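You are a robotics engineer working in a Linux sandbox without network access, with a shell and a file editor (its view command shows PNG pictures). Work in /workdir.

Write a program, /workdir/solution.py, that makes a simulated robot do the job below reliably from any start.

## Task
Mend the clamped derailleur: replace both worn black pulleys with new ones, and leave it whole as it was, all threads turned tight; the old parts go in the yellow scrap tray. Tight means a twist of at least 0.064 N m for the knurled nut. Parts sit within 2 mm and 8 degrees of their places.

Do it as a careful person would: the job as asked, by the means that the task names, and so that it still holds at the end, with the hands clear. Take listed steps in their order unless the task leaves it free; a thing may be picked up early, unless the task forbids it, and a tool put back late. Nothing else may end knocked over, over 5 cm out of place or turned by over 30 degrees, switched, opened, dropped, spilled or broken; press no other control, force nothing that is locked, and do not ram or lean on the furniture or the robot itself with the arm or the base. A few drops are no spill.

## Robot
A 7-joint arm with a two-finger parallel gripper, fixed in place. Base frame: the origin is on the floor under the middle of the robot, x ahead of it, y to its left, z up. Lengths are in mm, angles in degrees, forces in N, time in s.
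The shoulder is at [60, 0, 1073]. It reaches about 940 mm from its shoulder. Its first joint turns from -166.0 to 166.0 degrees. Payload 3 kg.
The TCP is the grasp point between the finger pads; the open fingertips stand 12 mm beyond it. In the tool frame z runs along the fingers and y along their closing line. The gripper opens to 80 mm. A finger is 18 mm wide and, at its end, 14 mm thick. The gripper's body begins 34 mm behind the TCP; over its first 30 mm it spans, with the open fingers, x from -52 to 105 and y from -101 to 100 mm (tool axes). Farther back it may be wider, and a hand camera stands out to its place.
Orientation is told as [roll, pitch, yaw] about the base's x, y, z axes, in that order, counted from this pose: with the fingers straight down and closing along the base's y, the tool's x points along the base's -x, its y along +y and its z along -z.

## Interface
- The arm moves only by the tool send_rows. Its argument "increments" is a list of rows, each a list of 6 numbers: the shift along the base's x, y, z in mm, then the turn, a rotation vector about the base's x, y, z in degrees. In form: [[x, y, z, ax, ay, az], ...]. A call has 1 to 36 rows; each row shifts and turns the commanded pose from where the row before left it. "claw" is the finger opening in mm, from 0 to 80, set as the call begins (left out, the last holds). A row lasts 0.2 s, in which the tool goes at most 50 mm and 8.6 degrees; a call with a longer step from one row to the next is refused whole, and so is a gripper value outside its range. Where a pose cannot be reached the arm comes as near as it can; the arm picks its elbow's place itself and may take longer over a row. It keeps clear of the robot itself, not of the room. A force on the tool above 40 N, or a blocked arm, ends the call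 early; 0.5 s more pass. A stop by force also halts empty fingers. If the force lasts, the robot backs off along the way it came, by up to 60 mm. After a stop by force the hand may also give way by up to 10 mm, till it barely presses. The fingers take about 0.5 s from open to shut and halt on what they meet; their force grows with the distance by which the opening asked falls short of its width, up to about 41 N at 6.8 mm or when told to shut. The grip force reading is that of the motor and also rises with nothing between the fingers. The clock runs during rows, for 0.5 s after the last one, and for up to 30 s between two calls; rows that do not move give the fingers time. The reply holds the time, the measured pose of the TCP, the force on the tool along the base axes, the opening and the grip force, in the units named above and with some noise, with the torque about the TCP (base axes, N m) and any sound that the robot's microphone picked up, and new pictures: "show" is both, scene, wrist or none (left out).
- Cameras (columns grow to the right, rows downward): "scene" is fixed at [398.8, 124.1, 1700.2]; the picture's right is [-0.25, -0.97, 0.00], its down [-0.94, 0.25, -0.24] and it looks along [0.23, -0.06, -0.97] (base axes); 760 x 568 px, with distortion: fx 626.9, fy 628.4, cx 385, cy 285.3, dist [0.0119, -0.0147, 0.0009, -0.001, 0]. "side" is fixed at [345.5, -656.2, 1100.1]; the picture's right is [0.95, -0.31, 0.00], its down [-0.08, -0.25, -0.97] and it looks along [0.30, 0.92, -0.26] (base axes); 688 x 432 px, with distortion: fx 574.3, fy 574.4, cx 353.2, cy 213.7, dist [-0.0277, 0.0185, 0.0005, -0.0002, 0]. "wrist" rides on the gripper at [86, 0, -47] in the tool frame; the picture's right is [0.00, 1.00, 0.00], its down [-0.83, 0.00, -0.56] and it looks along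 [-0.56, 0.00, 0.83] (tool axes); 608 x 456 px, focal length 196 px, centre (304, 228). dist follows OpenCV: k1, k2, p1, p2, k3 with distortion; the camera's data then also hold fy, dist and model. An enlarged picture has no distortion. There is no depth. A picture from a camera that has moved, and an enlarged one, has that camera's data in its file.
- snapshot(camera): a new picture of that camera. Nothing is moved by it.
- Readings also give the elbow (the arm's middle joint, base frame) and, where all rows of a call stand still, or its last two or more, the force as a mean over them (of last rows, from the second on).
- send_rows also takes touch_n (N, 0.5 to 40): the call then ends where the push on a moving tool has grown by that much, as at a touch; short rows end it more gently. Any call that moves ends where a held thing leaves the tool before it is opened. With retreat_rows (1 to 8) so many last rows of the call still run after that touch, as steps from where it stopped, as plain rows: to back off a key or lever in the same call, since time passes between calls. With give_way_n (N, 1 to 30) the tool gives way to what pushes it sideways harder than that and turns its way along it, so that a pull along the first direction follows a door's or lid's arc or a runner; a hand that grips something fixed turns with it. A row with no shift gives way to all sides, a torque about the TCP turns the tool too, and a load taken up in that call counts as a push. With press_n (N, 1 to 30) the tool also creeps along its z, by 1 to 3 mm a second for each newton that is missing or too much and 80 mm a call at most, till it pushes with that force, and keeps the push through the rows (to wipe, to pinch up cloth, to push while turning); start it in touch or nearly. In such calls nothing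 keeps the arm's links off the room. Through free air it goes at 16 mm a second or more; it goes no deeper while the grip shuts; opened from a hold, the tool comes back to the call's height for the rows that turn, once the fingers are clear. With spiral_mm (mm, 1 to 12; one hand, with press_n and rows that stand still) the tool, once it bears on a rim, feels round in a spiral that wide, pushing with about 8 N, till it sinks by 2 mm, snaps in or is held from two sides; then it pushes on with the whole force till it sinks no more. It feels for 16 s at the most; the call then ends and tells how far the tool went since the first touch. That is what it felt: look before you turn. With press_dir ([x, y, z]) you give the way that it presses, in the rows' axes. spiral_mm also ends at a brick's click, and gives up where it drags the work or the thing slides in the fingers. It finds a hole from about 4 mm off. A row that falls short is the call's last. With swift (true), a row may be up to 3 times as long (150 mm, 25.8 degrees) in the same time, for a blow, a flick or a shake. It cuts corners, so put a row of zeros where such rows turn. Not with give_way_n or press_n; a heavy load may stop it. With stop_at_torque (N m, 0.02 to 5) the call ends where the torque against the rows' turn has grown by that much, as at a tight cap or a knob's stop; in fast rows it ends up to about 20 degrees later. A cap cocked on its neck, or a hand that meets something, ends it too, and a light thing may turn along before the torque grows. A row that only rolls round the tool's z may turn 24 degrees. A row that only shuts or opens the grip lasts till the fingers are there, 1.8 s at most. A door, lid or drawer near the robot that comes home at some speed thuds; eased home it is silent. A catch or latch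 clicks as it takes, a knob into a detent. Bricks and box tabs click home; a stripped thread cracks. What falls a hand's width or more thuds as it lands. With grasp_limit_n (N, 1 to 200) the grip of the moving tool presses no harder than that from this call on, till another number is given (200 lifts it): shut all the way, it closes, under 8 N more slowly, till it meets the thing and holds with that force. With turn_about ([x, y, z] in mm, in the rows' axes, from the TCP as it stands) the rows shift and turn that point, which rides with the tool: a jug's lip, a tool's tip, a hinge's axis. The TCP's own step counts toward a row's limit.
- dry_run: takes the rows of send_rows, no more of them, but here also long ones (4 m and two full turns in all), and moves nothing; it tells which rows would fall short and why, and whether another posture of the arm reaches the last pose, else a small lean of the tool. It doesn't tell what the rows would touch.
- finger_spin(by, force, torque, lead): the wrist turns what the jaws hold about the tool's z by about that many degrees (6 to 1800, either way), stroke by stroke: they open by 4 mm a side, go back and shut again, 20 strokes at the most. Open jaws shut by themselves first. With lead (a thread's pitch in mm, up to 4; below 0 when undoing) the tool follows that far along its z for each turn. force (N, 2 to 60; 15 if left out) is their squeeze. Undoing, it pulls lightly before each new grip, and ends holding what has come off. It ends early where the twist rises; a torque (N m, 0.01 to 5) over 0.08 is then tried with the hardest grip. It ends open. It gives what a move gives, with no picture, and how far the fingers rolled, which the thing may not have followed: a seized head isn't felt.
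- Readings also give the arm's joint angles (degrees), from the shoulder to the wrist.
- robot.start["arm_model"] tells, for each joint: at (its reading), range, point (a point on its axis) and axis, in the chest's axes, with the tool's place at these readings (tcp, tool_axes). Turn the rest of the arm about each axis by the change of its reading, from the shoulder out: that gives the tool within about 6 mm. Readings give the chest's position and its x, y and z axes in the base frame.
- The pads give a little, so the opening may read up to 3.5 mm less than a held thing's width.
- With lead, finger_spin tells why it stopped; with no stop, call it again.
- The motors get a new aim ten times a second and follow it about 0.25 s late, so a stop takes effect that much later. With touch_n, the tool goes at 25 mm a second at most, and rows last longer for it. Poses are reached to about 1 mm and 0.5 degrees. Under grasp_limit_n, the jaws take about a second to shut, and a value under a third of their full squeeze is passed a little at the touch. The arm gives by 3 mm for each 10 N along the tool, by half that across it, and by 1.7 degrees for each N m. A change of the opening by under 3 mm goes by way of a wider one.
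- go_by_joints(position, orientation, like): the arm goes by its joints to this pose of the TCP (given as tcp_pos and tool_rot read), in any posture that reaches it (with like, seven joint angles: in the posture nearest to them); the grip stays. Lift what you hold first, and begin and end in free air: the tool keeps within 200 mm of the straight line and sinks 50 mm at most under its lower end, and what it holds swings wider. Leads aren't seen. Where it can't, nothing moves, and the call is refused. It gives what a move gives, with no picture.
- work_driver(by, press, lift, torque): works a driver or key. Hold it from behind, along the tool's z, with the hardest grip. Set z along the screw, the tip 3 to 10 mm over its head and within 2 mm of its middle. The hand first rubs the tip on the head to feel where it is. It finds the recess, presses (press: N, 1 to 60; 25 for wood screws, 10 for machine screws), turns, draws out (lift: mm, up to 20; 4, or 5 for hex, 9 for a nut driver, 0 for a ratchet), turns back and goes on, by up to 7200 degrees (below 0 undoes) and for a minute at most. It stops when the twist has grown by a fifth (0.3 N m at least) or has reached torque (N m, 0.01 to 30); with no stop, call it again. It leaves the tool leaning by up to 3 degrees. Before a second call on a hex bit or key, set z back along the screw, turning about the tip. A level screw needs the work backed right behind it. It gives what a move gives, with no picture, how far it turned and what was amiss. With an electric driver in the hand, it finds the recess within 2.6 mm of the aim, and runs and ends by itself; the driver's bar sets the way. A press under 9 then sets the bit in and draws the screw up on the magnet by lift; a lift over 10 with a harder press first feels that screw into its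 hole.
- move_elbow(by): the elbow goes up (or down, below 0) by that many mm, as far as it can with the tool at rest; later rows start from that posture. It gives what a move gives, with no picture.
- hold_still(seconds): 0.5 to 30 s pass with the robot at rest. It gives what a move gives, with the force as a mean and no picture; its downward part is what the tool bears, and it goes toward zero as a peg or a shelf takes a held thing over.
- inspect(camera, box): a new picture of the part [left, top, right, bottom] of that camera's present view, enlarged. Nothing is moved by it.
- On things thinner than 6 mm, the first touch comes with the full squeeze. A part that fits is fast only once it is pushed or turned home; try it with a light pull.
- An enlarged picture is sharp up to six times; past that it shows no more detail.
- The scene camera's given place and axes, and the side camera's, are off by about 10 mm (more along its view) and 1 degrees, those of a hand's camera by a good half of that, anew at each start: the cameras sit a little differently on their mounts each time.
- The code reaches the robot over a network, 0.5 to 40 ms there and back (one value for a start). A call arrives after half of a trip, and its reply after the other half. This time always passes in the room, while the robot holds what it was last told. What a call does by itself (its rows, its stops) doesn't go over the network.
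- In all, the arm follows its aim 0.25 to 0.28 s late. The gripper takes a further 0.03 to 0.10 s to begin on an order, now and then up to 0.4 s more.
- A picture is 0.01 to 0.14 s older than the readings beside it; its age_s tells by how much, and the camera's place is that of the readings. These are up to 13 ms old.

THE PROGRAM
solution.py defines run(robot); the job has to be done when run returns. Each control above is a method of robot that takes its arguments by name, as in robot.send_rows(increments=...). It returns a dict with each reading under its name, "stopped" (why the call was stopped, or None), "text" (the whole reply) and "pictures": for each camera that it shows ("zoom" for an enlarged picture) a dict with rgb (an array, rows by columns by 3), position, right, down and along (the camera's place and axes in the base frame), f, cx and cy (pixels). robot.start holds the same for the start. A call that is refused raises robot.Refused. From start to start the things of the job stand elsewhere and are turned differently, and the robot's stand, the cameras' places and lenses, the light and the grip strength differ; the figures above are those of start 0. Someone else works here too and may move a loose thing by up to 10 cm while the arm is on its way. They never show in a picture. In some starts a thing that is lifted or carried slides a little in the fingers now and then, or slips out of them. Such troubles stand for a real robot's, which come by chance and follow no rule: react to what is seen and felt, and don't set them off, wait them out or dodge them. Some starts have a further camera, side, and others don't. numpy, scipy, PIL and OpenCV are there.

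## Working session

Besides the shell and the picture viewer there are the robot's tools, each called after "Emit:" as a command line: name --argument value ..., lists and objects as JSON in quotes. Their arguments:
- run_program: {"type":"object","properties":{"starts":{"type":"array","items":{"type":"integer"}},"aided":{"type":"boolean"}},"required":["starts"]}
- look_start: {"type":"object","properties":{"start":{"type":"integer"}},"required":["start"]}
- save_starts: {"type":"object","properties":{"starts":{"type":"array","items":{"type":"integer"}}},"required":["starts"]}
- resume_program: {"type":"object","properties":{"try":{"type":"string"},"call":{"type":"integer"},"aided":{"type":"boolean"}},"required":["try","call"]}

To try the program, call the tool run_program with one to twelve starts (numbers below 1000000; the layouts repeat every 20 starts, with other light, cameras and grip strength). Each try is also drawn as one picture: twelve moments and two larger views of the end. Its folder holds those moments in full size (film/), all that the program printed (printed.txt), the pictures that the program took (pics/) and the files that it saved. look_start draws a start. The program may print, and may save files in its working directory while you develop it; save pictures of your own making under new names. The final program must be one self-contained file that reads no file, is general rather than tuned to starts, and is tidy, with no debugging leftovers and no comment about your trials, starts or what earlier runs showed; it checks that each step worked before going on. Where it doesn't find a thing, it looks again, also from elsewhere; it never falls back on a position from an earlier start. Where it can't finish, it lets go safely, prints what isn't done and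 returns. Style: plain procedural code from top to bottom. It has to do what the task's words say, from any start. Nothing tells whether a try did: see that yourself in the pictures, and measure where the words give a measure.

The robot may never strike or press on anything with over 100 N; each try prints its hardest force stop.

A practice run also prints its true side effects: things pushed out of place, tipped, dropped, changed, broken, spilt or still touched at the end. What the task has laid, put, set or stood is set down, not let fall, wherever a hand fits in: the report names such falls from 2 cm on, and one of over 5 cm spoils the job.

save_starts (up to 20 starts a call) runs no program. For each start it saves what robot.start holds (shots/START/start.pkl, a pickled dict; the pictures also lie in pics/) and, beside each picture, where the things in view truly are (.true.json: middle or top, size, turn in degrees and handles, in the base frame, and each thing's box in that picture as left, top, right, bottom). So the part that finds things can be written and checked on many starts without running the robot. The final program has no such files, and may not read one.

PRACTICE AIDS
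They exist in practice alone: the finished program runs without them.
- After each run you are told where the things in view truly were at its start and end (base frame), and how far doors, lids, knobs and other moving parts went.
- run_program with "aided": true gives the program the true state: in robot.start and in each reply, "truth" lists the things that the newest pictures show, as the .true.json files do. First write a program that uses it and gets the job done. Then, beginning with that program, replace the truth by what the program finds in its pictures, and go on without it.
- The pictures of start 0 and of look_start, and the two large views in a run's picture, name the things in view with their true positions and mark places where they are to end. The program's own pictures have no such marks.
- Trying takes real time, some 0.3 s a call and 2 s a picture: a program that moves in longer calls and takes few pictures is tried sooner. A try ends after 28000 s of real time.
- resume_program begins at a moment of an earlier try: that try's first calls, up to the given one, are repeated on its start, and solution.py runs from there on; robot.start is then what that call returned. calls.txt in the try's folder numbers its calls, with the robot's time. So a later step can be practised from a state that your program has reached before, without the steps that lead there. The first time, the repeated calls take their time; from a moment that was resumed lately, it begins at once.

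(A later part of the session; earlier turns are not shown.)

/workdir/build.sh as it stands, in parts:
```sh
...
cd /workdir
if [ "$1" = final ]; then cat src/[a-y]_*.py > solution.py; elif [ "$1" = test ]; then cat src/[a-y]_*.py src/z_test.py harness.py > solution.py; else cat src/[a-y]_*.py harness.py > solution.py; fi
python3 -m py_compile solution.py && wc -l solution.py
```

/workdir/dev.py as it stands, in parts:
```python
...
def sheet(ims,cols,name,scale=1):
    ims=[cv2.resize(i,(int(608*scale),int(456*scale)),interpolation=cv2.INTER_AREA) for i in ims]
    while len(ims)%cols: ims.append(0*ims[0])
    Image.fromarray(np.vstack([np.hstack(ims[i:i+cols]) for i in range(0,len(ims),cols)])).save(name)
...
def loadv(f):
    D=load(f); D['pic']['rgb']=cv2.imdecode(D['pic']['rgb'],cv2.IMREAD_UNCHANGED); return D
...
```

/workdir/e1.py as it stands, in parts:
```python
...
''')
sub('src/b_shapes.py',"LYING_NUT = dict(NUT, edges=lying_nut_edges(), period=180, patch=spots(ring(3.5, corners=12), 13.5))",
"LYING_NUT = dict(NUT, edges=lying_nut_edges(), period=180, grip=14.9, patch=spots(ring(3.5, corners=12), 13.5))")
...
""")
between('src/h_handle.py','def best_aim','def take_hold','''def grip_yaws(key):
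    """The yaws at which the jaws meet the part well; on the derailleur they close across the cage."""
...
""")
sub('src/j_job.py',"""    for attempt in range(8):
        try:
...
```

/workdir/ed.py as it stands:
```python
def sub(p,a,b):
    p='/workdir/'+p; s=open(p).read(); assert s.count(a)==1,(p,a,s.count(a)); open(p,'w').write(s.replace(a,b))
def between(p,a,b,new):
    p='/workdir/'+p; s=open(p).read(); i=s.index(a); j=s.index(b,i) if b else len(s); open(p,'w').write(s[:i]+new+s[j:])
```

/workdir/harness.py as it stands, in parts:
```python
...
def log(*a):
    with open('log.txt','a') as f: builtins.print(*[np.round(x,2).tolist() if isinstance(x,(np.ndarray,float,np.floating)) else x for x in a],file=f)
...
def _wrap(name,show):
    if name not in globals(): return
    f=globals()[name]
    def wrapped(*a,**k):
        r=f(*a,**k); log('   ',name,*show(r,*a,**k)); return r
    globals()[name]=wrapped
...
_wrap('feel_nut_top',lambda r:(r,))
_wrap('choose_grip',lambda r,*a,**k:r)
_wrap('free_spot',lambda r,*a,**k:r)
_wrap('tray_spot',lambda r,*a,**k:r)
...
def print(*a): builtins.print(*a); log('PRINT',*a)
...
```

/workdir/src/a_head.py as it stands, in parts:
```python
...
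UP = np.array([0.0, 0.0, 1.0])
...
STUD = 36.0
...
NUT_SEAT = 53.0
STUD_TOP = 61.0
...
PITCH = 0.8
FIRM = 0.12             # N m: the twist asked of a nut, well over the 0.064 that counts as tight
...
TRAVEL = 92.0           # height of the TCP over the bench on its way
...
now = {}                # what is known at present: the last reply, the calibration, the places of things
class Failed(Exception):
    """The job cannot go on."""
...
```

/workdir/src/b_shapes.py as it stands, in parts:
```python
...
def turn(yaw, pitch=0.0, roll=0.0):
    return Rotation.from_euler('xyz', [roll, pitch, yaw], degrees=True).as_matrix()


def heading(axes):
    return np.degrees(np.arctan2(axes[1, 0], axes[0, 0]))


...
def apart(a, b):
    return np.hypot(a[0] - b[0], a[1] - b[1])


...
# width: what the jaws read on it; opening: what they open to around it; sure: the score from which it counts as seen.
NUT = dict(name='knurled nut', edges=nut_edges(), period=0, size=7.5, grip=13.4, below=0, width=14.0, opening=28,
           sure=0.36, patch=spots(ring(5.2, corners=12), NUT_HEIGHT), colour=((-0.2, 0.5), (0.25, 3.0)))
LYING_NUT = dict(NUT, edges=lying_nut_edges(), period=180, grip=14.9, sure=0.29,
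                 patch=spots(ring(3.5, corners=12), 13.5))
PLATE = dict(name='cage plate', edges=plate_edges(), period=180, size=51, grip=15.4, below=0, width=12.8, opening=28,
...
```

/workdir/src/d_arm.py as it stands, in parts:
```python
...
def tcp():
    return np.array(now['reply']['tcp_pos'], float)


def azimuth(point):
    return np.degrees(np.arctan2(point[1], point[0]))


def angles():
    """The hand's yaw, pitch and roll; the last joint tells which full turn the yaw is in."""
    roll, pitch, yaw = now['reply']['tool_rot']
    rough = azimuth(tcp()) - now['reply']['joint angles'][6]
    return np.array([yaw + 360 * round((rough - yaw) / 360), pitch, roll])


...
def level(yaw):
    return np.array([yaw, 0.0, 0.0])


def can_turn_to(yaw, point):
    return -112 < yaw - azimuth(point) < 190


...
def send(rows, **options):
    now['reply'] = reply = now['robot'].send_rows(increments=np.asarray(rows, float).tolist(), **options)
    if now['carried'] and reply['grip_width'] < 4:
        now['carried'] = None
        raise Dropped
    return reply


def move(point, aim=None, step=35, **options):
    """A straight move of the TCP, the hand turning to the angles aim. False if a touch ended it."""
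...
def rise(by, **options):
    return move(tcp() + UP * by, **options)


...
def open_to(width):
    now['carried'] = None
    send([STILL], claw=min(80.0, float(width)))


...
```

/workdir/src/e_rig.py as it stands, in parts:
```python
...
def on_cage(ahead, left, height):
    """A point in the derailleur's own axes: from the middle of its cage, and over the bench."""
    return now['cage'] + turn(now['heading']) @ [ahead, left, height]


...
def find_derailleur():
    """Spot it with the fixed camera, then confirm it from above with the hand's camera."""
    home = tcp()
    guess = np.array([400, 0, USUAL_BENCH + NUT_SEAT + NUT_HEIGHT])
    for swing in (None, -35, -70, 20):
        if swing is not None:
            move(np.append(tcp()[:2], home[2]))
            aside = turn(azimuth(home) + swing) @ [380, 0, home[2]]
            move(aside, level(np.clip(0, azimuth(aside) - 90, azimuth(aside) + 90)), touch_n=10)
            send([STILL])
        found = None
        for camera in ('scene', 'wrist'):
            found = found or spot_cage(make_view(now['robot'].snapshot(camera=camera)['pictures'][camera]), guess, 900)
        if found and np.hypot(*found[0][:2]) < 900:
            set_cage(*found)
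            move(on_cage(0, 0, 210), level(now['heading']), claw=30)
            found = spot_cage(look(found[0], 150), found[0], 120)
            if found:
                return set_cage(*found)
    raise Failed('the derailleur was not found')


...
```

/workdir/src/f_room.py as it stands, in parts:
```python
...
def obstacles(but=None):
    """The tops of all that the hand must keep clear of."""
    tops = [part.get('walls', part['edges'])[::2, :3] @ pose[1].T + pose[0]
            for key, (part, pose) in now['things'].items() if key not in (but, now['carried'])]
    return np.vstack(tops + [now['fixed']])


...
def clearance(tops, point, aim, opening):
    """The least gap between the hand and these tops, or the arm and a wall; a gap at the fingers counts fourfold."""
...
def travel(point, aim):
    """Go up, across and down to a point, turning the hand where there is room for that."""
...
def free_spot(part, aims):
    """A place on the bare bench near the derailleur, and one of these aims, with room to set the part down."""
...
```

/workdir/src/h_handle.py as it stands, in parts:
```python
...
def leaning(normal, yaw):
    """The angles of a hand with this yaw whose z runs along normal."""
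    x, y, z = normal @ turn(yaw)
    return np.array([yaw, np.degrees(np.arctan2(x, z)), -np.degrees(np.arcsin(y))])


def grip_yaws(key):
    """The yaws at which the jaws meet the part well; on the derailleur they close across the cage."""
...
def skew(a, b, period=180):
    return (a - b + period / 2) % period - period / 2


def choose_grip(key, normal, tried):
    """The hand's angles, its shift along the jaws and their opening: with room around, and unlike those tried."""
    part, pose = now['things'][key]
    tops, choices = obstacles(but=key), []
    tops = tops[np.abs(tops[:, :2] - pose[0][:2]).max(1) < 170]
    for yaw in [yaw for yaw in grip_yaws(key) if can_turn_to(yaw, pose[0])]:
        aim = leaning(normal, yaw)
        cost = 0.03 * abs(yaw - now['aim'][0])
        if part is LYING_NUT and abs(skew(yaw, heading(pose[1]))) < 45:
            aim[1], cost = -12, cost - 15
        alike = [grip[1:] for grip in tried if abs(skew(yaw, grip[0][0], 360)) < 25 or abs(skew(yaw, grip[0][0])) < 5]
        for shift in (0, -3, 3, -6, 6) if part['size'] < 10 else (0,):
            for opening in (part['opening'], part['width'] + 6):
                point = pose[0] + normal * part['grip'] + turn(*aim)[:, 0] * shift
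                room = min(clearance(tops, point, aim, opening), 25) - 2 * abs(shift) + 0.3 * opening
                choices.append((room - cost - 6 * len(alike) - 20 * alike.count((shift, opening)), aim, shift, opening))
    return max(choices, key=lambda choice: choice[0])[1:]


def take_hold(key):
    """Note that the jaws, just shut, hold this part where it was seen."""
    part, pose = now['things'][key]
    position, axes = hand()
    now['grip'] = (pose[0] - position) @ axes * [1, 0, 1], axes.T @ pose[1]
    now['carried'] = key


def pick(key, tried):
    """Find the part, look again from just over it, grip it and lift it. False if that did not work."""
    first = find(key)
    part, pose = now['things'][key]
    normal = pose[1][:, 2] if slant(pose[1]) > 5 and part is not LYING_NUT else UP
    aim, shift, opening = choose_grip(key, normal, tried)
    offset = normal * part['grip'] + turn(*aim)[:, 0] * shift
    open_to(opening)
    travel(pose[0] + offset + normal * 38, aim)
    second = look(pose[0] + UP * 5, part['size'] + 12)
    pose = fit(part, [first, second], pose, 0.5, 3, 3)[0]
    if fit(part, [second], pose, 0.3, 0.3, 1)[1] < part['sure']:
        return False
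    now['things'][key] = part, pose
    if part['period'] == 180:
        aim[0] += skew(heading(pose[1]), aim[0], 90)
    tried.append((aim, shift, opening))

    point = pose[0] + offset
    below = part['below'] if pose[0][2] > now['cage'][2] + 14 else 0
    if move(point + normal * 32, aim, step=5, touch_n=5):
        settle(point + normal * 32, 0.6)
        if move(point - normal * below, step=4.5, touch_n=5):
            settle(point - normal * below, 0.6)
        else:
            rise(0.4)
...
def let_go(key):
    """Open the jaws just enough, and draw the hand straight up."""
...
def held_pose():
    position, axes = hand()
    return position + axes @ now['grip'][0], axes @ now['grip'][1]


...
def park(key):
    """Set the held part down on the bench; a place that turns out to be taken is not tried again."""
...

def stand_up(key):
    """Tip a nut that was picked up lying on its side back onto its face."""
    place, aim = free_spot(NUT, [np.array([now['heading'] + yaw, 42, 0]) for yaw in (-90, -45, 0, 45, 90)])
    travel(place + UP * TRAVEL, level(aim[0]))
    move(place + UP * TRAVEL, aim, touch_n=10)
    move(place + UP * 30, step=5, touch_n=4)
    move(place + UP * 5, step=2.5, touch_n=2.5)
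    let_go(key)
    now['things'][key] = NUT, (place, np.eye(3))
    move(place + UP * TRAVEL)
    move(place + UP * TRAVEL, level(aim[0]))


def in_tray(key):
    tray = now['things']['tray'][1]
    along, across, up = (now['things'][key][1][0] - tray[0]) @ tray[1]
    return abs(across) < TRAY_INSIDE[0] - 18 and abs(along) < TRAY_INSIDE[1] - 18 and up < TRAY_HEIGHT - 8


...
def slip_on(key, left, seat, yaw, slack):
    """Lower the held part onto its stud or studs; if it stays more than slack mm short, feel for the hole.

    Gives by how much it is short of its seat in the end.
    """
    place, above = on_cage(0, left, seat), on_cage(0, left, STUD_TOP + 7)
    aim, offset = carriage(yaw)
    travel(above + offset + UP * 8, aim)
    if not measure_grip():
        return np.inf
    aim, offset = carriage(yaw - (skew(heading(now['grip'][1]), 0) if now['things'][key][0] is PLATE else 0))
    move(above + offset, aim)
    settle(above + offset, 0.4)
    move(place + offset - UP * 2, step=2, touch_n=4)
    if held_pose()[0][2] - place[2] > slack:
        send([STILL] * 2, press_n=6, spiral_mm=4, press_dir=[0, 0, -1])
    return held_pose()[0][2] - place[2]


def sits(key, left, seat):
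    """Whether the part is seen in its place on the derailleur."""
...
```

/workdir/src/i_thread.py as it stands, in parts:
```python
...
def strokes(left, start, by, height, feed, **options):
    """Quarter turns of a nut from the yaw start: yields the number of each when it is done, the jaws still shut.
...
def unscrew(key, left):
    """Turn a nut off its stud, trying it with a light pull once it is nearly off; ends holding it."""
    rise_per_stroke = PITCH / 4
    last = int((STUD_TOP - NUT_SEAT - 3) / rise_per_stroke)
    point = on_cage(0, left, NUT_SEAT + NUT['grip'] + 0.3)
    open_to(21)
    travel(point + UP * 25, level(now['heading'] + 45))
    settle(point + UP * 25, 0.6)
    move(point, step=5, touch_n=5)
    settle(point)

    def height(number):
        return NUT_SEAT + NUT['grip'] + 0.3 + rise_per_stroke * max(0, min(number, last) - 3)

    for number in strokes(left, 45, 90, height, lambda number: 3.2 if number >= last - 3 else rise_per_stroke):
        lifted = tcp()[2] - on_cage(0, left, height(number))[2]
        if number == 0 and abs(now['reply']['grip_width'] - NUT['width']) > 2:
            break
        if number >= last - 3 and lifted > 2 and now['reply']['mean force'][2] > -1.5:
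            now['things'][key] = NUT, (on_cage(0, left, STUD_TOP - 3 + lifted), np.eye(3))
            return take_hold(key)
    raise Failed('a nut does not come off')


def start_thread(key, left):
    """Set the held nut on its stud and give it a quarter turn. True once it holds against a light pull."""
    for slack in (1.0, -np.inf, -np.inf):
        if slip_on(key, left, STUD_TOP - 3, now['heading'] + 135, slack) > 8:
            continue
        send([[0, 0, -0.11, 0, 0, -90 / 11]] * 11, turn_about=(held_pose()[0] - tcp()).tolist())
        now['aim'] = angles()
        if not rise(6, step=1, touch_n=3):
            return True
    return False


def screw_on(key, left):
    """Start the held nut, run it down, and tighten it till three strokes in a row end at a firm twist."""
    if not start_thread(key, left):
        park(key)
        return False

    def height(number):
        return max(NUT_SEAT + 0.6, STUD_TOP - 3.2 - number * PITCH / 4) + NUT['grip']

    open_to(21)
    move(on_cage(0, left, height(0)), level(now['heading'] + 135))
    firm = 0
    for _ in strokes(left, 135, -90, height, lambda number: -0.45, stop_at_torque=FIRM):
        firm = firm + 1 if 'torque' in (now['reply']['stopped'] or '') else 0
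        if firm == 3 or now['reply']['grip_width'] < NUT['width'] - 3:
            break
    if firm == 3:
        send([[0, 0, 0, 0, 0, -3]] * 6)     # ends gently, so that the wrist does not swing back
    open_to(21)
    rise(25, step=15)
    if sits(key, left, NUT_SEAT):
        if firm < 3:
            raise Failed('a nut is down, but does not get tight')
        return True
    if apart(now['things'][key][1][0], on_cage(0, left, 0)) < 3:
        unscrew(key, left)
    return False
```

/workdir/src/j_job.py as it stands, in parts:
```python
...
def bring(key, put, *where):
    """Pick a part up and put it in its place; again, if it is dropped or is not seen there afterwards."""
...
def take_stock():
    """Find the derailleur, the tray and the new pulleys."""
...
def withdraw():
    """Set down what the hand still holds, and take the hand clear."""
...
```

```bash
cd /workdir && sed -n '/^#392 /,/^#440 /p' runs/022_start30/log.txt | cut -c1-200; for s in 25 29 30 31 32 33 34 35 36 37 38 39; do echo -n "$s: "; grep -E "screw_on/strokes" runs/022_start$s/log.txt | grep -E " w 1[34]" | awk '{for(i=1;i<=NF;i++) if($i=="g") g=$(i+1); n++; if ($0 ~ /torque/) printf "%d ", n} END{print " g",g}'; done
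```

```text
#392 bring/pick/move 567.6 467.1 241.9 786.1 r -0.2 0.1 -1.9 F 0.4 0.3 -0.2 Mz 0.0 w 28.1 g 0.1 j2 22/-16 | 2.02 0.56 -7.11
#393 pick/settle/move 568.4 467.3 241.9 784.7 r -0.2 0.1 -1.9 F 0.8 0.5 0.4 Mz 0.01 w 28.1 g 0.0 j2 22/-13 | -0.22 -0.19 -1.05
#394 bring/pick/move 570.5 465.4 242.7 753.6 r 0.0 -0.4 -1.9 F -0.8 -0.1 -0.5 Mz 0.01 w 28.1 g 0.1 j2 27/-13 | -0.48 -0.24 -31.91
#395 pick/settle/move 571.3 467.3 240.9 752.4 r 0.0 0.2 -1.6 F -0.5 -1.0 -0.4 Mz 0.04 w 28.1 g 0.0 j2 28/-16 | 1.14 -0.83 -0.65
#396 pick/settle/move 572.0 466.9 242.1 753.7 r 0.0 0.1 -1.6 F 0.3 0.5 0.4 Mz -0.02 w 28.1 g 0.0 j2 27/-17 | -0.38 0.61 0.31
#397 pick/settle/move 572.8 467.0 241.1 752.9 r 0.2 -0.3 -2.1 F 0.3 0.3 0.4 Mz -0.01 w 28.1 g 0.1 j2 28/-14 | -0.06 -0.35 -0.73
#398 bring/pick 573.8 467.0 241.0 752.9 r 0.2 -0.3 -2.1 F 0.13 0.27 0.01 Mz 0.01 w 14.1 g 37.9 j2 28/-14 | 0.0 0.0 0.0
#399 bring/pick/move 575.7 466.6 241.3 776.1 r 0.1 0.0 -1.6 F 0.4 -0.6 -0.5 Mz -0.03 w 14.1 g 37.9 j2 24/-18 | 0.0 0.0 24.0
#400 travel/rise/move 577.1 466.9 241.2 832.2 r 0.0 0.4 -2.1 F 0.6 -0.3 -0.8 Mz 0.0 w 0.0 g 30.0 j2 14/-12 | 0.0 0.0 56.11
PRINT The knurled nut slipped out of the fingers; looking for it.
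#401 bring/open_to 578.0 466.9 241.2 832.3 r 0.0 0.4 -2.1 F -0.02 0.25 -0.18 Mz 0.0 w 28.1 g 0.1 j2 14/-12 | 0.0 0.0 0.0
#402 hover/travel/move 578.9 466.9 241.2 832.4 r 0.2 -0.1 -1.6 F -1.1 0.0 0.3 Mz 0.01 w 28.1 g 0.1 j2 14/-12 | 0.0 0.0 -0.09
#403 find/look_closely/look 579.7 466.8 241.2 832.3 r 0.2 -0.1 -1.6 F -0.35 0.38 -0.19 Mz -0.01 w 28.1 g 0.0 j2 14/-12 | 0.0 0.0 0.0
#404 find/look_closely/look PIC
#405 travel/rise/move 582.1 466.4 241.3 930.4 r -0.2 -0.4 -1.7 F 0.0 -0.1 0.4 Mz -0.01 w 28.1 g 0.1 j2 0/-2 | 0.0 0.0 97.91
#406 hover/travel/move 583.2 467.1 241.3 930.4 r 0.0 0.3 -2.1 F -1.3 1.4 0.1 Mz 0.02 w 28.1 g 0.1 j2 0/-1 | 0.5 -0.1 -0.19
#407 pick/find/look 583.9 467.0 241.4 930.3 r 0.0 0.3 -2.1 F -0.1 -0.03 -0.03 Mz 0.03 w 28.1 g 0.2 j2 0/4 | 0.0 0.0 0.0
#408 pick/find/look PIC
    fit knurled nut 1 [451.06, 259.21, 735.55] yaw -0.84 slant 1.94 score 0.75 TRUE [450.0, 259.0, 745.0] yaw 145.0 tilt 180
#409 hover/travel/move 588.2 451.1 257.5 832.3 r 0.1 0.0 -1.7 F -0.1 -0.8 0.9 Mz -0.01 w 28.1 g 0.1 j2 14/-12 | -15.94 17.81 -98.09
#410 find/look_closely/look 588.9 451.0 257.2 832.2 r 0.1 0.0 -1.7 F -0.06 0.0 0.2 Mz -0.01 w 28.1 g 0.1 j2 14/-13 | 0.0 0.0 0.0
#411 find/look_closely/look PIC
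    fit knurled nut 1 [449.76, 259.21, 739.57] yaw 2.25 slant 0.61 score 0.54 TRUE [450.0, 259.0, 745.0] yaw 145.0 tilt 180
    fit knurled nut 1 [447.61, 259.45, 740.17] yaw 5.04 slant 3.98 score 0.24 TRUE [450.0, 259.0, 745.0] yaw 145.0 tilt 180
    choose_grip [12.25, 0.0, -0.0] 0 28
#412 bring/pick/open_to 590.9 451.0 257.2 832.2 r 0.1 0.0 -1.7 F -0.05 -0.27 -0.22 Mz -0.03 w 28.1 g 0.0 j2 14/-13 | 0.0 0.0 0.0
#413 pick/travel/move 592.0 450.0 260.4 832.2 r -0.1 0.0 12.1 F 0.0 0.0 0.0 Mz 0.01 w 28.1 g 0.1 j2 14/-18 | -1.24 2.01 0.01
#414 pick/travel/move 593.0 449.3 259.9 791.8 r -0.1 -0.1 12.1 F 0.5 -0.6 0.0 Mz 0.03 w 28.1 g 0.1 j2 21/-20 | -0.24 -1.19 -41.23
#415 bring/pick/look 593.8 449.1 259.5 791.7 r -0.1 -0.1 12.1 F -0.13 0.09 -0.1 Mz -0.01 w 28.1 g 0.0 j2 21/-19 | 0.0 0.0 0.0
#416 bring/pick/look PIC
    fit knurled nut 2 [449.42, 259.29, 739.97] yaw 1.9 slant 0.28 score 0.56 TRUE [450.0, 259.0, 745.0] yaw 145.0 tilt 180
    fit knurled nut 1 [449.37, 259.29, 740.03] yaw 1.78 slant 0.5 score 0.59 TRUE [450.0, 259.0, 745.0] yaw 145.0 tilt 180
#417 bring/pick/move 595.4 449.9 259.5 784.9 r -0.1 0.0 12.1 F -0.7 0.3 -0.9 Mz 0.0 w 28.1 g 0.1 j2 22/-18 | 0.32 -0.21 -6.33
#418 pick/settle/move 596.1 450.0 259.3 785.0 r 0.4 0.0 12.6 F -0.2 0.3 0.1 Mz 0.01 w 28.1 g 0.0 j2 22/-19 | -0.38 -0.17 0.38
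#419 pick/settle/move 596.9 448.6 259.2 785.2 r -0.1 -0.1 12.1 F -0.1 0.7 -0.1 Mz 0.01 w 28.1 g 0.0 j2 22/-19 | -0.46 -0.01 0.3
#420 pick/settle/move 597.7 449.6 259.3 784.9 r -0.1 0.0 12.1 F 0.4 -0.1 -1.0 Mz -0.02 w 28.1 g 0.0 j2 22/-22 | 0.66 0.07 0.14
#421 bring/pick/move 599.8 449.5 259.3 754.0 r -0.2 0.0 12.6 F 0.6 0.4 0.0 Mz -0.01 w 28.1 g 0.1 j2 27/-20 | -0.18 -0.01 -31.53
#422 bring/pick 600.8 449.6 259.4 754.0 r -0.2 0.0 12.6 F 0.35 -0.03 -0.02 Mz 0.02 w 13.9 g 38.0 j2 27/-20 | 0.0 0.0 0.0
#423 bring/pick/move 602.7 450.5 259.1 778.0 r 0.4 0.1 12.1 F -0.1 -1.0 -0.6 Mz 0.0 w 13.9 g 38.6 j2 23/-23 | 0.0 0.0 24.0
#424 travel/rise/move 604.1 450.5 258.2 832.2 r -0.1 0.1 12.1 F 0.9 1.2 0.0 Mz 0.0 w 13.9 g 38.1 j2 14/-17 | 0.0 0.0 54.21
#425 slip_on/travel/move 607.9 617.0 281.8 832.6 r -0.4 0.3 134.9 F -0.2 -0.1 -0.1 Mz 0.04 w 13.9 g 37.9 j2 36/-79 | 167.13 23.16 0.01
#426 slip_on/travel/move 608.7 617.0 282.0 829.6 r 0.2 0.0 135.5 F 0.0 1.1 -0.3 Mz -0.01 w 13.9 g 37.5 j2 37/-81 | 0.63 -0.44 -2.36
#427 slip_on/measure_grip/look 609.5 617.0 282.0 829.6 r 0.2 0.0 135.5 F -0.06 0.05 -0.03 Mz 0.0 w 13.9 g 37.9 j2 37/-81 | 0.0 0.0 0.0
#428 slip_on/measure_grip/look PIC
    fit knurled nut 1 [616.49, 282.38, 815.35] yaw 122.42 slant 0.4 score 0.45 TRUE [617.0, 282.0, 821.0] yaw -93.0 tilt 180
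    fit knurled nut 1 [616.47, 282.42, 815.33] yaw 122.43 slant 0.39 score 0.45 TRUE [617.0, 282.0, 821.0] yaw -93.0 tilt 180
    measure_grip [0.67, 0.02, -14.27] [-0.12, -0.43, -13.07]
#429 start_thread/slip_on/move 610.6 619.0 280.0 822.9 r -0.1 -0.5 135.0 F 1.0 -0.4 -0.5 Mz 0.01 w 13.9 g 38.0 j2 38/-81 | 1.26 -1.24 -7.11
#430 slip_on/settle/move 611.4 618.6 281.0 822.8 r 0.2 0.2 135.2 F 0.4 0.5 -0.2 Mz 0.02 w 13.9 g 38.3 j2 38/-82 | -0.59 0.61 -0.33
#431 slip_on/settle/move 612.1 618.6 281.2 821.9 r 0.0 -0.2 135.2 F 0.4 0.1 -0.2 Mz -0.04 w 13.9 g 37.8 j2 38/-79 | -0.27 -0.19 -0.25
#432 slip_on/settle/move 612.9 617.7 280.8 823.0 r 0.0 -0.2 135.2 F -0.4 0.4 0.6 Mz 0.0 w 13.9 g 37.9 j2 38/-81 | -0.27 -0.35 0.47
#433 slip_on/settle/move 613.7 617.7 281.0 822.9 r 0.3 0.2 135.2 F -0.2 0.5 -0.1 Mz -0.02 w 13.9 g 38.3 j2 38/-79 | 0.45 -0.03 -0.41
#434 start_thread/slip_on/move 615.6 618.3 280.5 809.8 r 0.0 0.2 134.9 F -1.3 2.1 0.6 Mz 0.03 w 13.9 g 38.0 j2 39/-79 | 0.56 -0.24 -12.41
    slip_on left nut -2.69
#435 bring/screw_on/start_thread 618.6 617.6 280.6 808.7 r -0.3 0.0 45.1 F -0.3 -0.3 0.0 Mz -0.04 w 13.9 g 38.3 j2 36/-31 | 0.0 0.0 -1.21
#436 start_thread/rise/move 620.4 617.4 280.7 812.7 r -0.2 -0.1 45.1 F -0.7 0.5 0.0 Mz 0.03 w 13.9 g 38.2 j2 35/-32 stopped in row 6: touch | 0.0 0.0 6.0
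    start_thread left nut True
#437 bring/screw_on/open_to 621.4 617.6 279.8 812.7 r -0.2 -0.1 45.1 F 0.08 0.02 -0.1 Mz 0.02 w 20.9 g 0.1 j2 35/-32 | 0.0 0.0 0.0
#438 bring/screw_on/move 624.1 617.3 280.7 810.6 r -0.2 0.1 135.0 F 0.8 -1.2 -0.1 Mz -0.02 w 20.9 g 0.1 j2 39/-79 | 0.17 1.42 -1.29
#439 bring/screw_on/strokes 625.9 617.7 281.1 810.8 r 0.0 -0.1 44.8 F 2.1 1.8 -0.1 Mz -0.03 w 14.0 g 38.2 j2 36/-32 | 0.0 0.0 -0.45
#440 bring/screw_on/strokes 627.9 617.7 281.4 811.1 r -0.2 0.2 135.6 F 0.3 -0.1 -1.0 Mz 0.0 w 20.6 g 0.0 j2 39/-80 | 0.28 0.31 0.74
25: 24 25 26 50 51 52  g 34.5
29: 23 24 25 48 49 50  g 35.2
30:  g 37.7
31: 24 25 26 50 51 52  g 37.9
32: 24 25 26 49 50 51  g 44.6
33: 24 25 26 50 51 52  g 40.4
34: 24 25 26 50 51 52  g 39.7
35: 23 24 25 49 50 51  g 34.8
36: 24 25 26 50 51 52  g 42.6
37: 24 25 26 50 51 52  g 41.2
38: 24 25 26 50 51 52  g 40.9
39: 24 25 26 49 50 51  g 36.7
```

```bash
cd /workdir && for d in runs/01[1-5]_* runs/02[12]_*; do [ -f $d/log.txt ] && grep -B14 -E "^    slip_on .*nut" $d/log.txt | awk -v d=$(basename $d) '/fit knurled/{t=$NF} /^    slip_on .*nut/{printf "%s:%s(t%s) ", $2,$4,t} END{print d}'; done | tail -32; grep -E "start_thread/rise" runs/022_start3[1-5]/log.txt | cut -c1-170
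```

```text
011_start9
012_start0
012_start1
012_start12
013_start1
014_start0
014_start1
014_start12
015_start0
left:0.32(t0) right:0.29(t0) 015_start13
left:-0.04(t0) right:-0.08(t0) 015_start18
left:0.33(t1) right:-0.27(t0) 015_start5
left:0.27(t0) right:0.16(t0) 021_start20
left:-0.01(t0) right:0.12(t0) 021_start21
left:-0.11(t0) right:0.37(t0) 021_start22
left:0.13(t0) right:-0.27(t0) 021_start23
left:0.23(t1) right:-0.24(t0) 021_start24
left:-0.39(t0) right:-0.27(t0) 021_start26
left:0.16(t0) right:-0.43(t0) 021_start27
left:-0.4(t0) right:-0.06(t1) 021_start28
left:-0.23(t0) right:-0.22(t0) 022_start25
left:-0.22(t0) right:-0.41(t0) 022_start29
left:-2.69(t180) 022_start30
left:-0.69(t1) right:0.06(t0) 022_start31
left:0.05(t0) right:0.4(t0) 022_start32
left:-0.05(t0) right:-0.46(t0) 022_start33
left:0.42(t0) right:0.61(t0) 022_start34
left:0.07(t0) right:-0.16(t0) 022_start35
left:0.28(t1) right:-0.11(t2) 022_start36
left:-0.01(t0) right:-0.39(t1) right:-0.12(t0) 022_start37
left:-0.17(t1) right:-0.16(t0) 022_start38
left:-0.31(t0) right:-0.24(t0) 022_start39
runs/022_start31/log.txt:#408 start_thread/rise/move 552.1 667.8 281.1 811.0 r -0.2 0.0 45.2 F 0.3 -0.3 -0.4 Mz -0.02 w 14.0 g 38.7 j2 41/-22 stopped in row 4: touch | 0.
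runs/022_start31/log.txt:#497 start_thread/rise/move 694.3 667.4 208.8 811.3 r 0.2 0.4 45.4 F -0.8 1.0 -0.1 Mz 0.03 w 13.9 g 38.0 j2 38/-26 stopped in row 4: touch | 0.0 
runs/022_start32/log.txt:#411 start_thread/rise/move 548.3 617.2 429.9 811.1 r 0.9 -1.7 45.4 F -0.7 0.3 -1.0 Mz -0.04 w 13.6 g 45.3 j2 47/-33 stopped in row 3: touch | 0.
runs/022_start32/log.txt:#501 start_thread/rise/move 688.9 616.9 357.9 812.1 r 0.3 -0.2 45.3 F -0.4 -0.8 -1.0 Mz 0.0 w 14.1 g 45.3 j2 40/-25 stopped in row 4: touch | 0.0
runs/022_start33/log.txt:#426 start_thread/rise/move 572.5 617.9 330.8 810.8 r -0.1 0.3 45.5 F 0.8 0.8 0.4 Mz -0.04 w 14.0 g 40.1 j2 39/-23 stopped in row 4: touch | 0.0 
runs/022_start33/log.txt:#513 start_thread/rise/move 716.2 618.0 258.7 811.2 r 2.0 -0.8 45.0 F 0.2 0.9 0.3 Mz -0.02 w 14.2 g 39.9 j2 34/-32 stopped in row 1: touch | 0.0 
runs/022_start34/log.txt:#392 start_thread/rise/move 526.4 617.4 230.5 811.7 r 0.1 0.3 45.0 F -0.5 0.4 -0.3 Mz -0.02 w 14.1 g 39.9 j2 34/-45 stopped in row 4: touch | 0.0
runs/022_start34/log.txt:#481 start_thread/rise/move 664.7 617.6 158.8 812.2 r 0.0 0.2 45.0 F -0.5 -0.5 -0.4 Mz -0.03 w 14.0 g 40.3 j2 30/-23 stopped in row 4: touch | 0.
runs/022_start35/log.txt:#412 start_thread/rise/move 557.2 564.5 -309.0 810.2 r -0.1 -2.0 -0.1 F 1.4 -0.6 0.8 Mz -0.01 w 13.8 g 34.9 j2 30/-5 stopped in row 2: touch | 0.
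runs/022_start35/log.txt:#498 start_thread/rise/move 696.8 513.2 -360.0 811.6 r 0.1 -0.1 0.0 F -0.3 0.1 -1.1 Mz 0.01 w 14.0 g 35.2 j2 30/18 stopped in row 4: touch | 0.0 
```

```bash
cd /workdir && ls runs/022_start30/v0[345]*.pkl | tr '\n' ' ' | sed 's/runs\/022_start30\///g'; cat > t31.py <<'E'
from dev import *
ims=[]
for f in sys.argv[1:]:
    D=loadv(f'runs/{f}.pkl'); ims.append(D['pic']['rgb']); print(f,D['who'],D['r']['tcp_pos'],D['r']['tool_rot'])
sheet(ims,3,'pics/s31.png',0.85)
E
python3 t31.py 022_start30/v0391 022_start30/v0416 022_start30/v0428 022_start30/v0532 022_start30/v0535 022_start30/v0411
```

```text
v0303.pkl v0313.pkl v0316.pkl v0319.pkl v0324.pkl v0338.pkl v0348.pkl v0351.pkl v0354.pkl v0359.pkl v0370.pkl v0380.pkl v0383.pkl v0386.pkl v0391.pkl v0404.pkl v0408.pkl v0411.pkl v0416.pkl v0428.pkl v0532.pkl v0535.pkl 022_start30/v0391 bring/pick/look [464.8, 241.1, 791.9] [-0.2, 0.1, -1.9]
022_start30/v0416 bring/pick/look [449.1, 259.5, 791.7] [-0.1, -0.1, 12.1]
022_start30/v0428 slip_on/measure_grip/look [617.0, 282.0, 829.6] [0.2, 0.0, 135.5]
022_start30/v0532 find/look_closely/look [617.7, 281.7, 831.9] [0.1, 0.0, 45.1]
022_start30/v0535 screw_on/sits/look [662.2, 280.1, 852.8] [0.3, 0.2, 0.2]
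022_start30/v0411 find/look_closely/look [451.0, 257.2, 832.2] [0.1, 0.0, -1.7]
```

View /workdir/pics/s31.png

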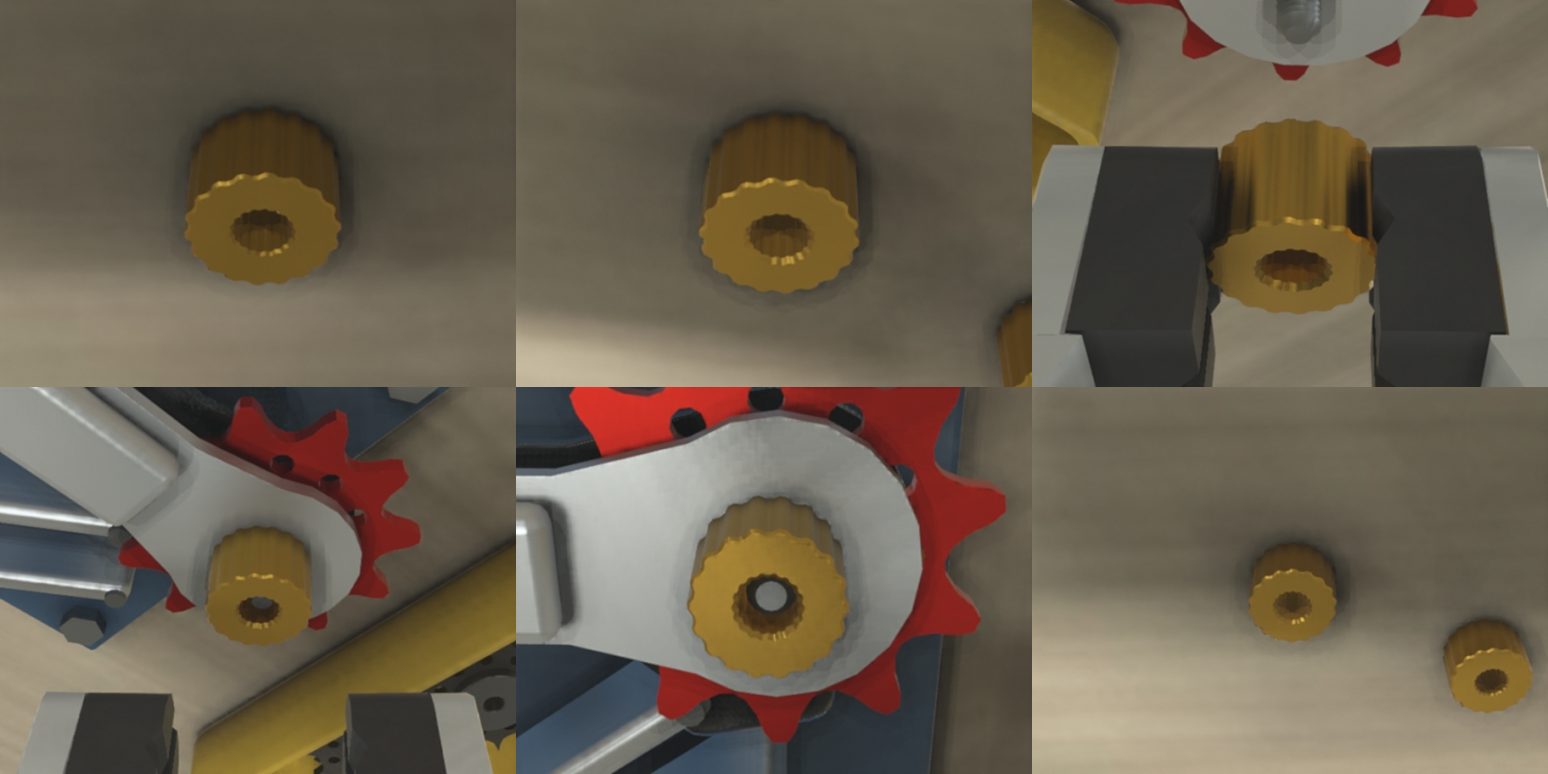

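```bash
cd /workdir && cp -r src bak/src_$(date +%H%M) && python3 - <<'E'
from ed import *
sub('src/b_shapes.py',"size=7.5, grip=13.4","size=7.5, grip=13.7")
sub('src/b_shapes.py',"period=180, grip=14.9, sure=0.29,\n                 patch","period=180, sure=0.29, patch")
between('src/h_handle.py','def choose_grip','def take_hold','''def choose_grip(key, normal, tried, pitch, wish):
    """The hand's angles, the way from the part to the TCP and the opening: with room around, and not like those tried.

    The hand leans back by pitch, and keeps to the yaw wish if that is given.
    """
    part, pose = now['things'][key]
    tops, choices = obstacles(but=key), []
    tops = tops[np.abs(tops[:, :2] - pose[0][:2]).max(1) < 170]
    for yaw in [yaw for yaw in grip_yaws(key) if can_turn_to(yaw, pose[0])]:
        aim = leaning(normal, yaw) - [0, pitch, 0]
        cost = 0.03 * abs(yaw - now['aim'][0]) + (0 if wish is None else abs(skew(yaw, wish, 360)))
        if part is LYING_NUT and abs(skew(yaw, heading(pose[1]))) > 45:
            cost += 15
        alike = [grip[1:] for grip in tried if abs(skew(yaw, grip[0])) < 20]
        for shift in (0, -3, 3, -6, 6) if part['size'] < 10 else (0,):
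            offset = normal * (part['grip'] + 0.12 * pitch) + turn(*aim)[:, 0] * shift
            for opening in (part['opening'], part['width'] + 6):
                room = min(clearance(tops, pose[0] + offset, aim, opening), 25) - 2 * abs(shift) + 0.3 * opening
                merit = room - cost - 5 * len(alike) - 20 * alike.count((shift, opening))
                choices.append((merit, aim, offset, opening, shift))
    _, aim, offset, opening, shift = max(choices, key=lambda choice: choice[0])
    tried.append((aim[0], shift, opening))
    return aim, offset, opening


''')
sub('src/h_handle.py',"def pick(key, tried):","def pick(key, tried, pitch=0, wish=None):")
sub('src/h_handle.py',"""    aim, shift, opening = choose_grip(key, normal, tried)
    offset = normal * part['grip'] + turn(*aim)[:, 0] * shift
""","""    aim, offset, opening = choose_grip(key, normal, tried, 12 if part is LYING_NUT else pitch, wish)
""")
sub('src/h_handle.py',"    tried.append((aim, shift, opening))\n","")
between('src/h_handle.py','def stand_up','def in_tray','''def tip(key):
    """Tip the held nut forward and let it down, so that it falls onto its next side; gives the hand's yaw."""
    place, aim = free_spot(NUT, [np.array([now['heading'] + yaw, 42, 0]) for yaw in (-90, -45, 0, 45, 90)])
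    travel(place + UP * TRAVEL, level(aim[0]))
    move(place + UP * TRAVEL, aim, touch_n=10)
    move(place + UP * 30, step=5, touch_n=4)
    move(place + UP * 5, step=2.5, touch_n=2.5)
    let_go(key)
    now['things'][key] = NUT, (place, np.eye(3))
    move(place + UP * TRAVEL)
    move(place + UP * TRAVEL, level(aim[0]))
    return aim[0]


def turn_over(key):
    """Set the held nut down, tip it onto its side, and then on onto its other face."""
    if park(key) and pick(key, [], pitch=25):
        yaw = tip(key)
        if pick(key, [], wish=yaw) and now['things'][key][0] is LYING_NUT:
            tip(key)


''')
sub('src/h_handle.py',"    move(place + offset - UP * 2, step=2, touch_n=4)\n","    move(place + offset - UP * 4, step=2, touch_n=4)\n")
sub('src/j_job.py',"stand_up(key)","tip(key)")
sub('src/i_thread.py',"on_cage(0, left, NUT_SEAT + NUT['grip'] + 0.3)","on_cage(0, left, NUT_SEAT + NUT['grip'])")
sub('src/i_thread.py',"NUT_SEAT + NUT['grip'] + 0.3 + rise","NUT_SEAT + NUT['grip'] + rise")
between('src/i_thread.py','def start_thread',None,'''def start_thread(key, left):
    """Set the held nut on its stud and give it a quarter turn. True once it holds against a light pull.

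    A nut that sinks past the start of the thread does not take this way up, and is turned over.
    """
    for slack in (1.0, -np.inf, -np.inf):
        short = slip_on(key, left, STUD_TOP - 3, now['heading'] + 135, slack)
        if short < -2.8:
            rise(15, step=2)
            turn_over(key)
            return False
        if short < 8:
            send([[0, 0, -0.11, 0, 0, -90 / 11]] * 11, turn_about=(held_pose()[0] - tcp()).tolist())
            now['aim'] = angles()
            if not rise(6, step=1, touch_n=3):
                return True
    park(key)
    return False


def screw_on(key, left):
    """Start the held nut, run it down, and tighten it till three strokes in a row end at a firm twist."""
    if not start_thread(key, left):
        return False

    def height(number):
        return max(NUT_SEAT + 0.3, STUD_TOP - 3.5 - number * PITCH / 4) + NUT['grip']

    open_to(21)
    move(on_cage(0, left, height(0)), level(now['heading'] + 135))
    firm = 0
    for _ in strokes(left, 135, -90, height, lambda number: -0.45, stop_at_torque=FIRM):
        firm = firm + 1 if 'torque' in (now['reply']['stopped'] or '') else 0
        if firm == 3 or now['reply']['grip_width'] < NUT['width'] - 3:
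            break
    else:
        now['things'][key] = NUT, (on_cage(0, left, NUT_SEAT), np.eye(3))
        take_hold(key)
        if rise(15, step=2, touch_n=10):
            turn_over(key)
            return False
    if firm == 3:
        send([[0, 0, 0, 0, 0, -3]] * 6)     # ends gently, so that the wrist does not swing back
    open_to(21)
    rise(25, step=15)
    if sits(key, left, NUT_SEAT):
        if firm < 3:
            raise Failed('a nut is down, but does not get tight')
        return True
    if apart(now['things'][key][1][0], on_cage(0, left, 0)) < 3:
        unscrew(key, left)
    return False


''')
sub('src/e_rig.py',"            move(on_cage(0, 0, 210), level(now['heading']), claw=30)\n","""            middle = azimuth(found[0])
            move(on_cage(0, 0, 210), level(np.clip(now['heading'], middle - 60, middle + 60)), claw=30)
""")
sub('harness.py',"_wrap('choose_grip',lambda r,*a,**k:r)","_wrap('choose_grip',lambda r,*a,**k:r)\n_wrap('tip',lambda r,*a,**k:(r,))")
E
cat > src/z_test.py <<'E'
def run(robot):
    now.clear()
    now.update(robot=robot, reply=robot.start, mount=np.zeros(6), things={}, carried=None)
    now['aim'] = angles()
    take_stock()
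    key = 'left nut'
    unscrew(key, STUD)
    try:
        turn_over(key)
    except Dropped:
        open_to(28)
    log('PRINT flipped')
    bring(key, screw_on, STUD)
    withdraw()
E
./build.sh test
```

```text
1253 solution.py
```

Emit:
run_program --starts '[20,22,26,29]' --aided true

```text
start 20: the program ran to its end; ended at 514 s after 346 calls; force stops 0; side effects: none; picture: runs/023_start20/film.png
truly, at the start (base frame, mm): cage plate middle [668.0, 95.0, 795.0], turned -90.0 degrees; new red pulley middle [536.0, -18.0, 762.0], turned -89.0 degrees; new red pulley middle [537.0, -94.0, 762.0], turned -89.0 degrees; knurled nut middle [668.0, 131.0, 798.0], turned -90.0 degrees; knurled nut middle [668.0, 59.0, 798.0], turned -90.0 degrees; worn black pulley middle [668.0, 131.0, 787.0], turned -90.0 degrees; worn black pulley middle [668.0, 59.0, 787.0], turned -90.0 degrees; yellow scrap tray top [639.0, 225.0, 747.0], turned -5.0 degrees; peg board middle [586.0, -55.0, 751.0], turned -89.0 degrees; shiny fourteen-tooth sprocket middle [608.0, -190.0, 777.0], turned -90.0 degrees; shiny eighteen-tooth sprocket middle [656.0, -190.0, 785.0], turned -90.0 degrees; shiny twenty-five-tooth sprocket middle [705.0, -190.0, 799.0], turned -90.0 degrees; slotted block middle [703.0, -190.0, 751.0], turned -90.0 degrees; shiny twenty-two-tooth sprocket middle [753.0, -190.0, 793.0], turned -90.0 degrees; yellow scrap tray middle [639.0, 226.0, 756.0], turned -5.0 degrees; sprocket spacer middle [607.0, -312.0, 767.0], turned -90.0 degrees
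truly, at the end (base frame, mm): cage plate middle [668.0, 95.0, 795.0], turned -90.0 degrees; new red pulley middle [536.0, -18.0, 762.0], turned -89.0 degrees; new red pulley middle [537.0, -94.0, 762.0], turned -89.0 degrees; knurled nut middle [668.0, 131.0, 798.0], turned -79.0 degrees; knurled nut middle [668.0, 59.0, 798.0], turned -90.0 degrees; worn black pulley middle [668.0, 131.0, 787.0], turned -90.0 degrees; worn black pulley middle [668.0, 59.0, 787.0], turned -90.0 degrees; yellow scrap tray top [639.0, 225.0, 747.0], turned -5.0 degrees; yellow scrap tray middle [639.0, 226.0, 756.0], turned -5.0 degrees; leaflet middle [946.0, 48.0, 873.0], turned -91.0 degrees; peg board middle [586.0, -55.0, 751.0], turned -89.0 degrees; shiny twenty-five-tooth sprocket middle [705.0, -190.0, 799.0], turned -90.0 degrees; shiny twenty-two-tooth sprocket middle [753.0, -190.0, 793.0], turned -90.0 degrees; shiny thirty-two-tooth sprocket middle [801.0, -190.0, 813.0], turned -90.0 degrees; shiny eighteen-tooth sprocket middle [656.0, -190.0, 785.0], turned -90.0 degrees; slotted block middle [703.0, -190.0, 751.0], turned -90.0 degrees

start 22: the program ran to its end; ended at 331 s after 224 calls; force stops 0; side effects: none; picture: runs/023_start22/film.png
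truly, at the start (base frame, mm): cage plate middle [618.0, 145.0, 795.0], turned -90.0 degrees; new red pulley middle [557.0, 38.0, 762.0], turned -89.0 degrees; new red pulley middle [557.0, -37.0, 762.0], turned -89.0 degrees; knurled nut middle [618.0, 181.0, 798.0], turned -90.0 degrees; knurled nut middle [618.0, 109.0, 798.0], turned -90.0 degrees; worn black pulley middle [618.0, 181.0, 787.0], turned -90.0 degrees; worn black pulley middle [618.0, 109.0, 787.0], turned -90.0 degrees; yellow scrap tray top [523.0, 165.0, 747.0], turned 126.0 degrees; yellow scrap tray middle [522.0, 165.0, 756.0], turned 126.0 degrees; peg board middle [607.0, 1.0, 751.0], turned -89.0 degrees; shiny fourteen-tooth sprocket middle [558.0, -140.0, 777.0], turned -90.0 degrees
truly, at the end (base frame, mm): cage plate middle [618.0, 145.0, 795.0], turned -90.0 degrees; new red pulley middle [557.0, 38.0, 762.0], turned -89.0 degrees; new red pulley middle [557.0, -37.0, 762.0], turned -89.0 degrees; knurled nut middle [618.0, 181.0, 798.0], turned -12.0 degrees; knurled nut middle [618.0, 109.0, 798.0], turned -90.0 degrees; worn black pulley middle [618.0, 181.0, 787.0], turned -90.0 degrees; worn black pulley middle [618.0, 109.0, 787.0], turned -90.0 degrees; yellow scrap tray top [523.0, 165.0, 747.0], turned 126.0 degrees; yellow scrap tray middle [522.0, 165.0, 756.0], turned 126.0 degrees; peg board middle [607.0, 1.0, 751.0], turned -89.0 degrees; leaflet middle [922.0, 91.0, 873.0], turned -90.0 degrees; shiny twenty-five-tooth sprocket middle [655.0, -140.0, 799.0], turned -90.0 degrees; shiny twenty-two-tooth sprocket middle [702.0, -140.0, 793.0], turned -90.0 degrees; shiny thirty-two-tooth sprocket middle [751.0, -140.0, 813.0], turned -90.0 degrees; shiny eighteen-tooth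 sprocket middle [606.0, -140.0, 785.0], turned -90.0 degrees; slotted block middle [653.0, -140.0, 751.0], turned -90.0 degrees

start 26: the program ran to its end; ended at 646 s after 455 calls; force stops 0; side effects: none; picture: runs/023_start26/film.png
truly, at the start (base frame, mm): cage plate middle [668.0, 195.0, 795.0], turned -90.0 degrees; new red pulley middle [591.0, 103.0, 762.0], turned -100.0 degrees; new red pulley middle [577.0, 28.0, 762.0], turned -100.0 degrees; knurled nut middle [668.0, 231.0, 798.0], turned -90.0 degrees; knurled nut middle [668.0, 159.0, 798.0], turned -90.0 degrees; worn black pulley middle [668.0, 231.0, 787.0], turned -90.0 degrees; worn black pulley middle [668.0, 159.0, 787.0], turned -90.0 degrees; yellow scrap tray top [708.0, 350.0, 744.0], turned -90.0 degrees
truly, at the end (base frame, mm): cage plate middle [668.0, 195.0, 795.0], turned -90.0 degrees; new red pulley middle [591.0, 103.0, 762.0], turned -100.0 degrees; new red pulley middle [577.0, 28.0, 762.0], turned -100.0 degrees; knurled nut middle [668.0, 231.0, 798.0], turned 33.0 degrees; knurled nut middle [668.0, 159.0, 798.0], turned -90.0 degrees; worn black pulley middle [668.0, 231.0, 787.0], turned -90.0 degrees; worn black pulley middle [668.0, 159.0, 787.0], turned -90.0 degrees; yellow scrap tray top [708.0, 350.0, 744.0], turned -90.0 degrees; yellow scrap tray middle [708.0, 350.0, 753.0], turned -90.0 degrees; peg board middle [634.0, 57.0, 751.0], turned -100.0 degrees; leaflet middle [956.0, 126.0, 873.0], turned -82.0 degrees; shiny twenty-five-tooth sprocket middle [705.0, -90.0, 799.0], turned -90.0 degrees; shiny twenty-two-tooth sprocket middle [752.0, -90.0, 793.0], turned -90.0 degrees; shiny thirty-two-tooth sprocket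 middle [801.0, -90.0, 813.0], turned -90.0 degrees; shiny eighteen-tooth sprocket middle [656.0, -90.0, 785.0], turned -90.0 degrees; slotted block middle [703.0, -90.0, 751.0], turned -90.0 degrees
The knurled nut slipped out of the fingers; looking for it.

start 29: the program ran to its end; ended at 531 s after 360 calls; force stops 0; side effects: none; picture: runs/023_start29/film.png
truly, at the start (base frame, mm): cage plate middle [370.0, 646.0, 795.0], turned -45.0 degrees; new red pulley middle [345.0, 467.0, 762.0], turned -48.0 degrees; new red pulley middle [395.0, 410.0, 762.0], turned -48.0 degrees; knurled nut middle [344.0, 671.0, 798.0], turned -45.0 degrees; knurled nut middle [395.0, 620.0, 798.0], turned -45.0 degrees; worn black pulley middle [344.0, 671.0, 787.0], turned -45.0 degrees; worn black pulley middle [395.0, 620.0, 787.0], turned -45.0 degrees; yellow scrap tray top [272.0, 699.0, 747.0], turned 152.0 degrees; sprocket spacer middle [614.0, 315.0, 767.0], turned -45.0 degrees; shiny fourteen-tooth sprocket middle [529.0, 402.0, 777.0], turned -45.0 degrees
truly, at the end (base frame, mm): cage plate middle [370.0, 646.0, 795.0], turned -45.0 degrees; new red pulley middle [345.0, 467.0, 762.0], turned -48.0 degrees; new red pulley middle [395.0, 410.0, 762.0], turned -48.0 degrees; knurled nut middle [344.0, 671.0, 798.0], turned -91.0 degrees; knurled nut middle [395.0, 620.0, 798.0], turned -45.0 degrees; worn black pulley middle [344.0, 671.0, 787.0], turned -45.0 degrees; worn black pulley middle [395.0, 620.0, 787.0], turned -45.0 degrees; yellow scrap tray top [272.0, 699.0, 747.0], turned 152.0 degrees; yellow scrap tray middle [272.0, 700.0, 756.0], turned 152.0 degrees; leaflet middle [613.0, 837.0, 873.0], turned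 -43.0 degrees; peg board middle [407.0, 472.0, 751.0], turned -48.0 degrees; shiny twenty-five-tooth sprocket middle [597.0, 470.0, 799.0], turned -45.0 degrees; shiny twenty-two-tooth sprocket middle [631.0, 504.0, 793.0], turned -45.0 degrees; shiny thirty-two-tooth sprocket middle [666.0, 538.0, 813.0], turned -45.0 degrees; shiny eighteen-tooth sprocket middle [563.0, 436.0, 785.0], turned -45.0 degrees; slotted block middle [596.0, 469.0, 751.0], turned -45.0 degrees
```

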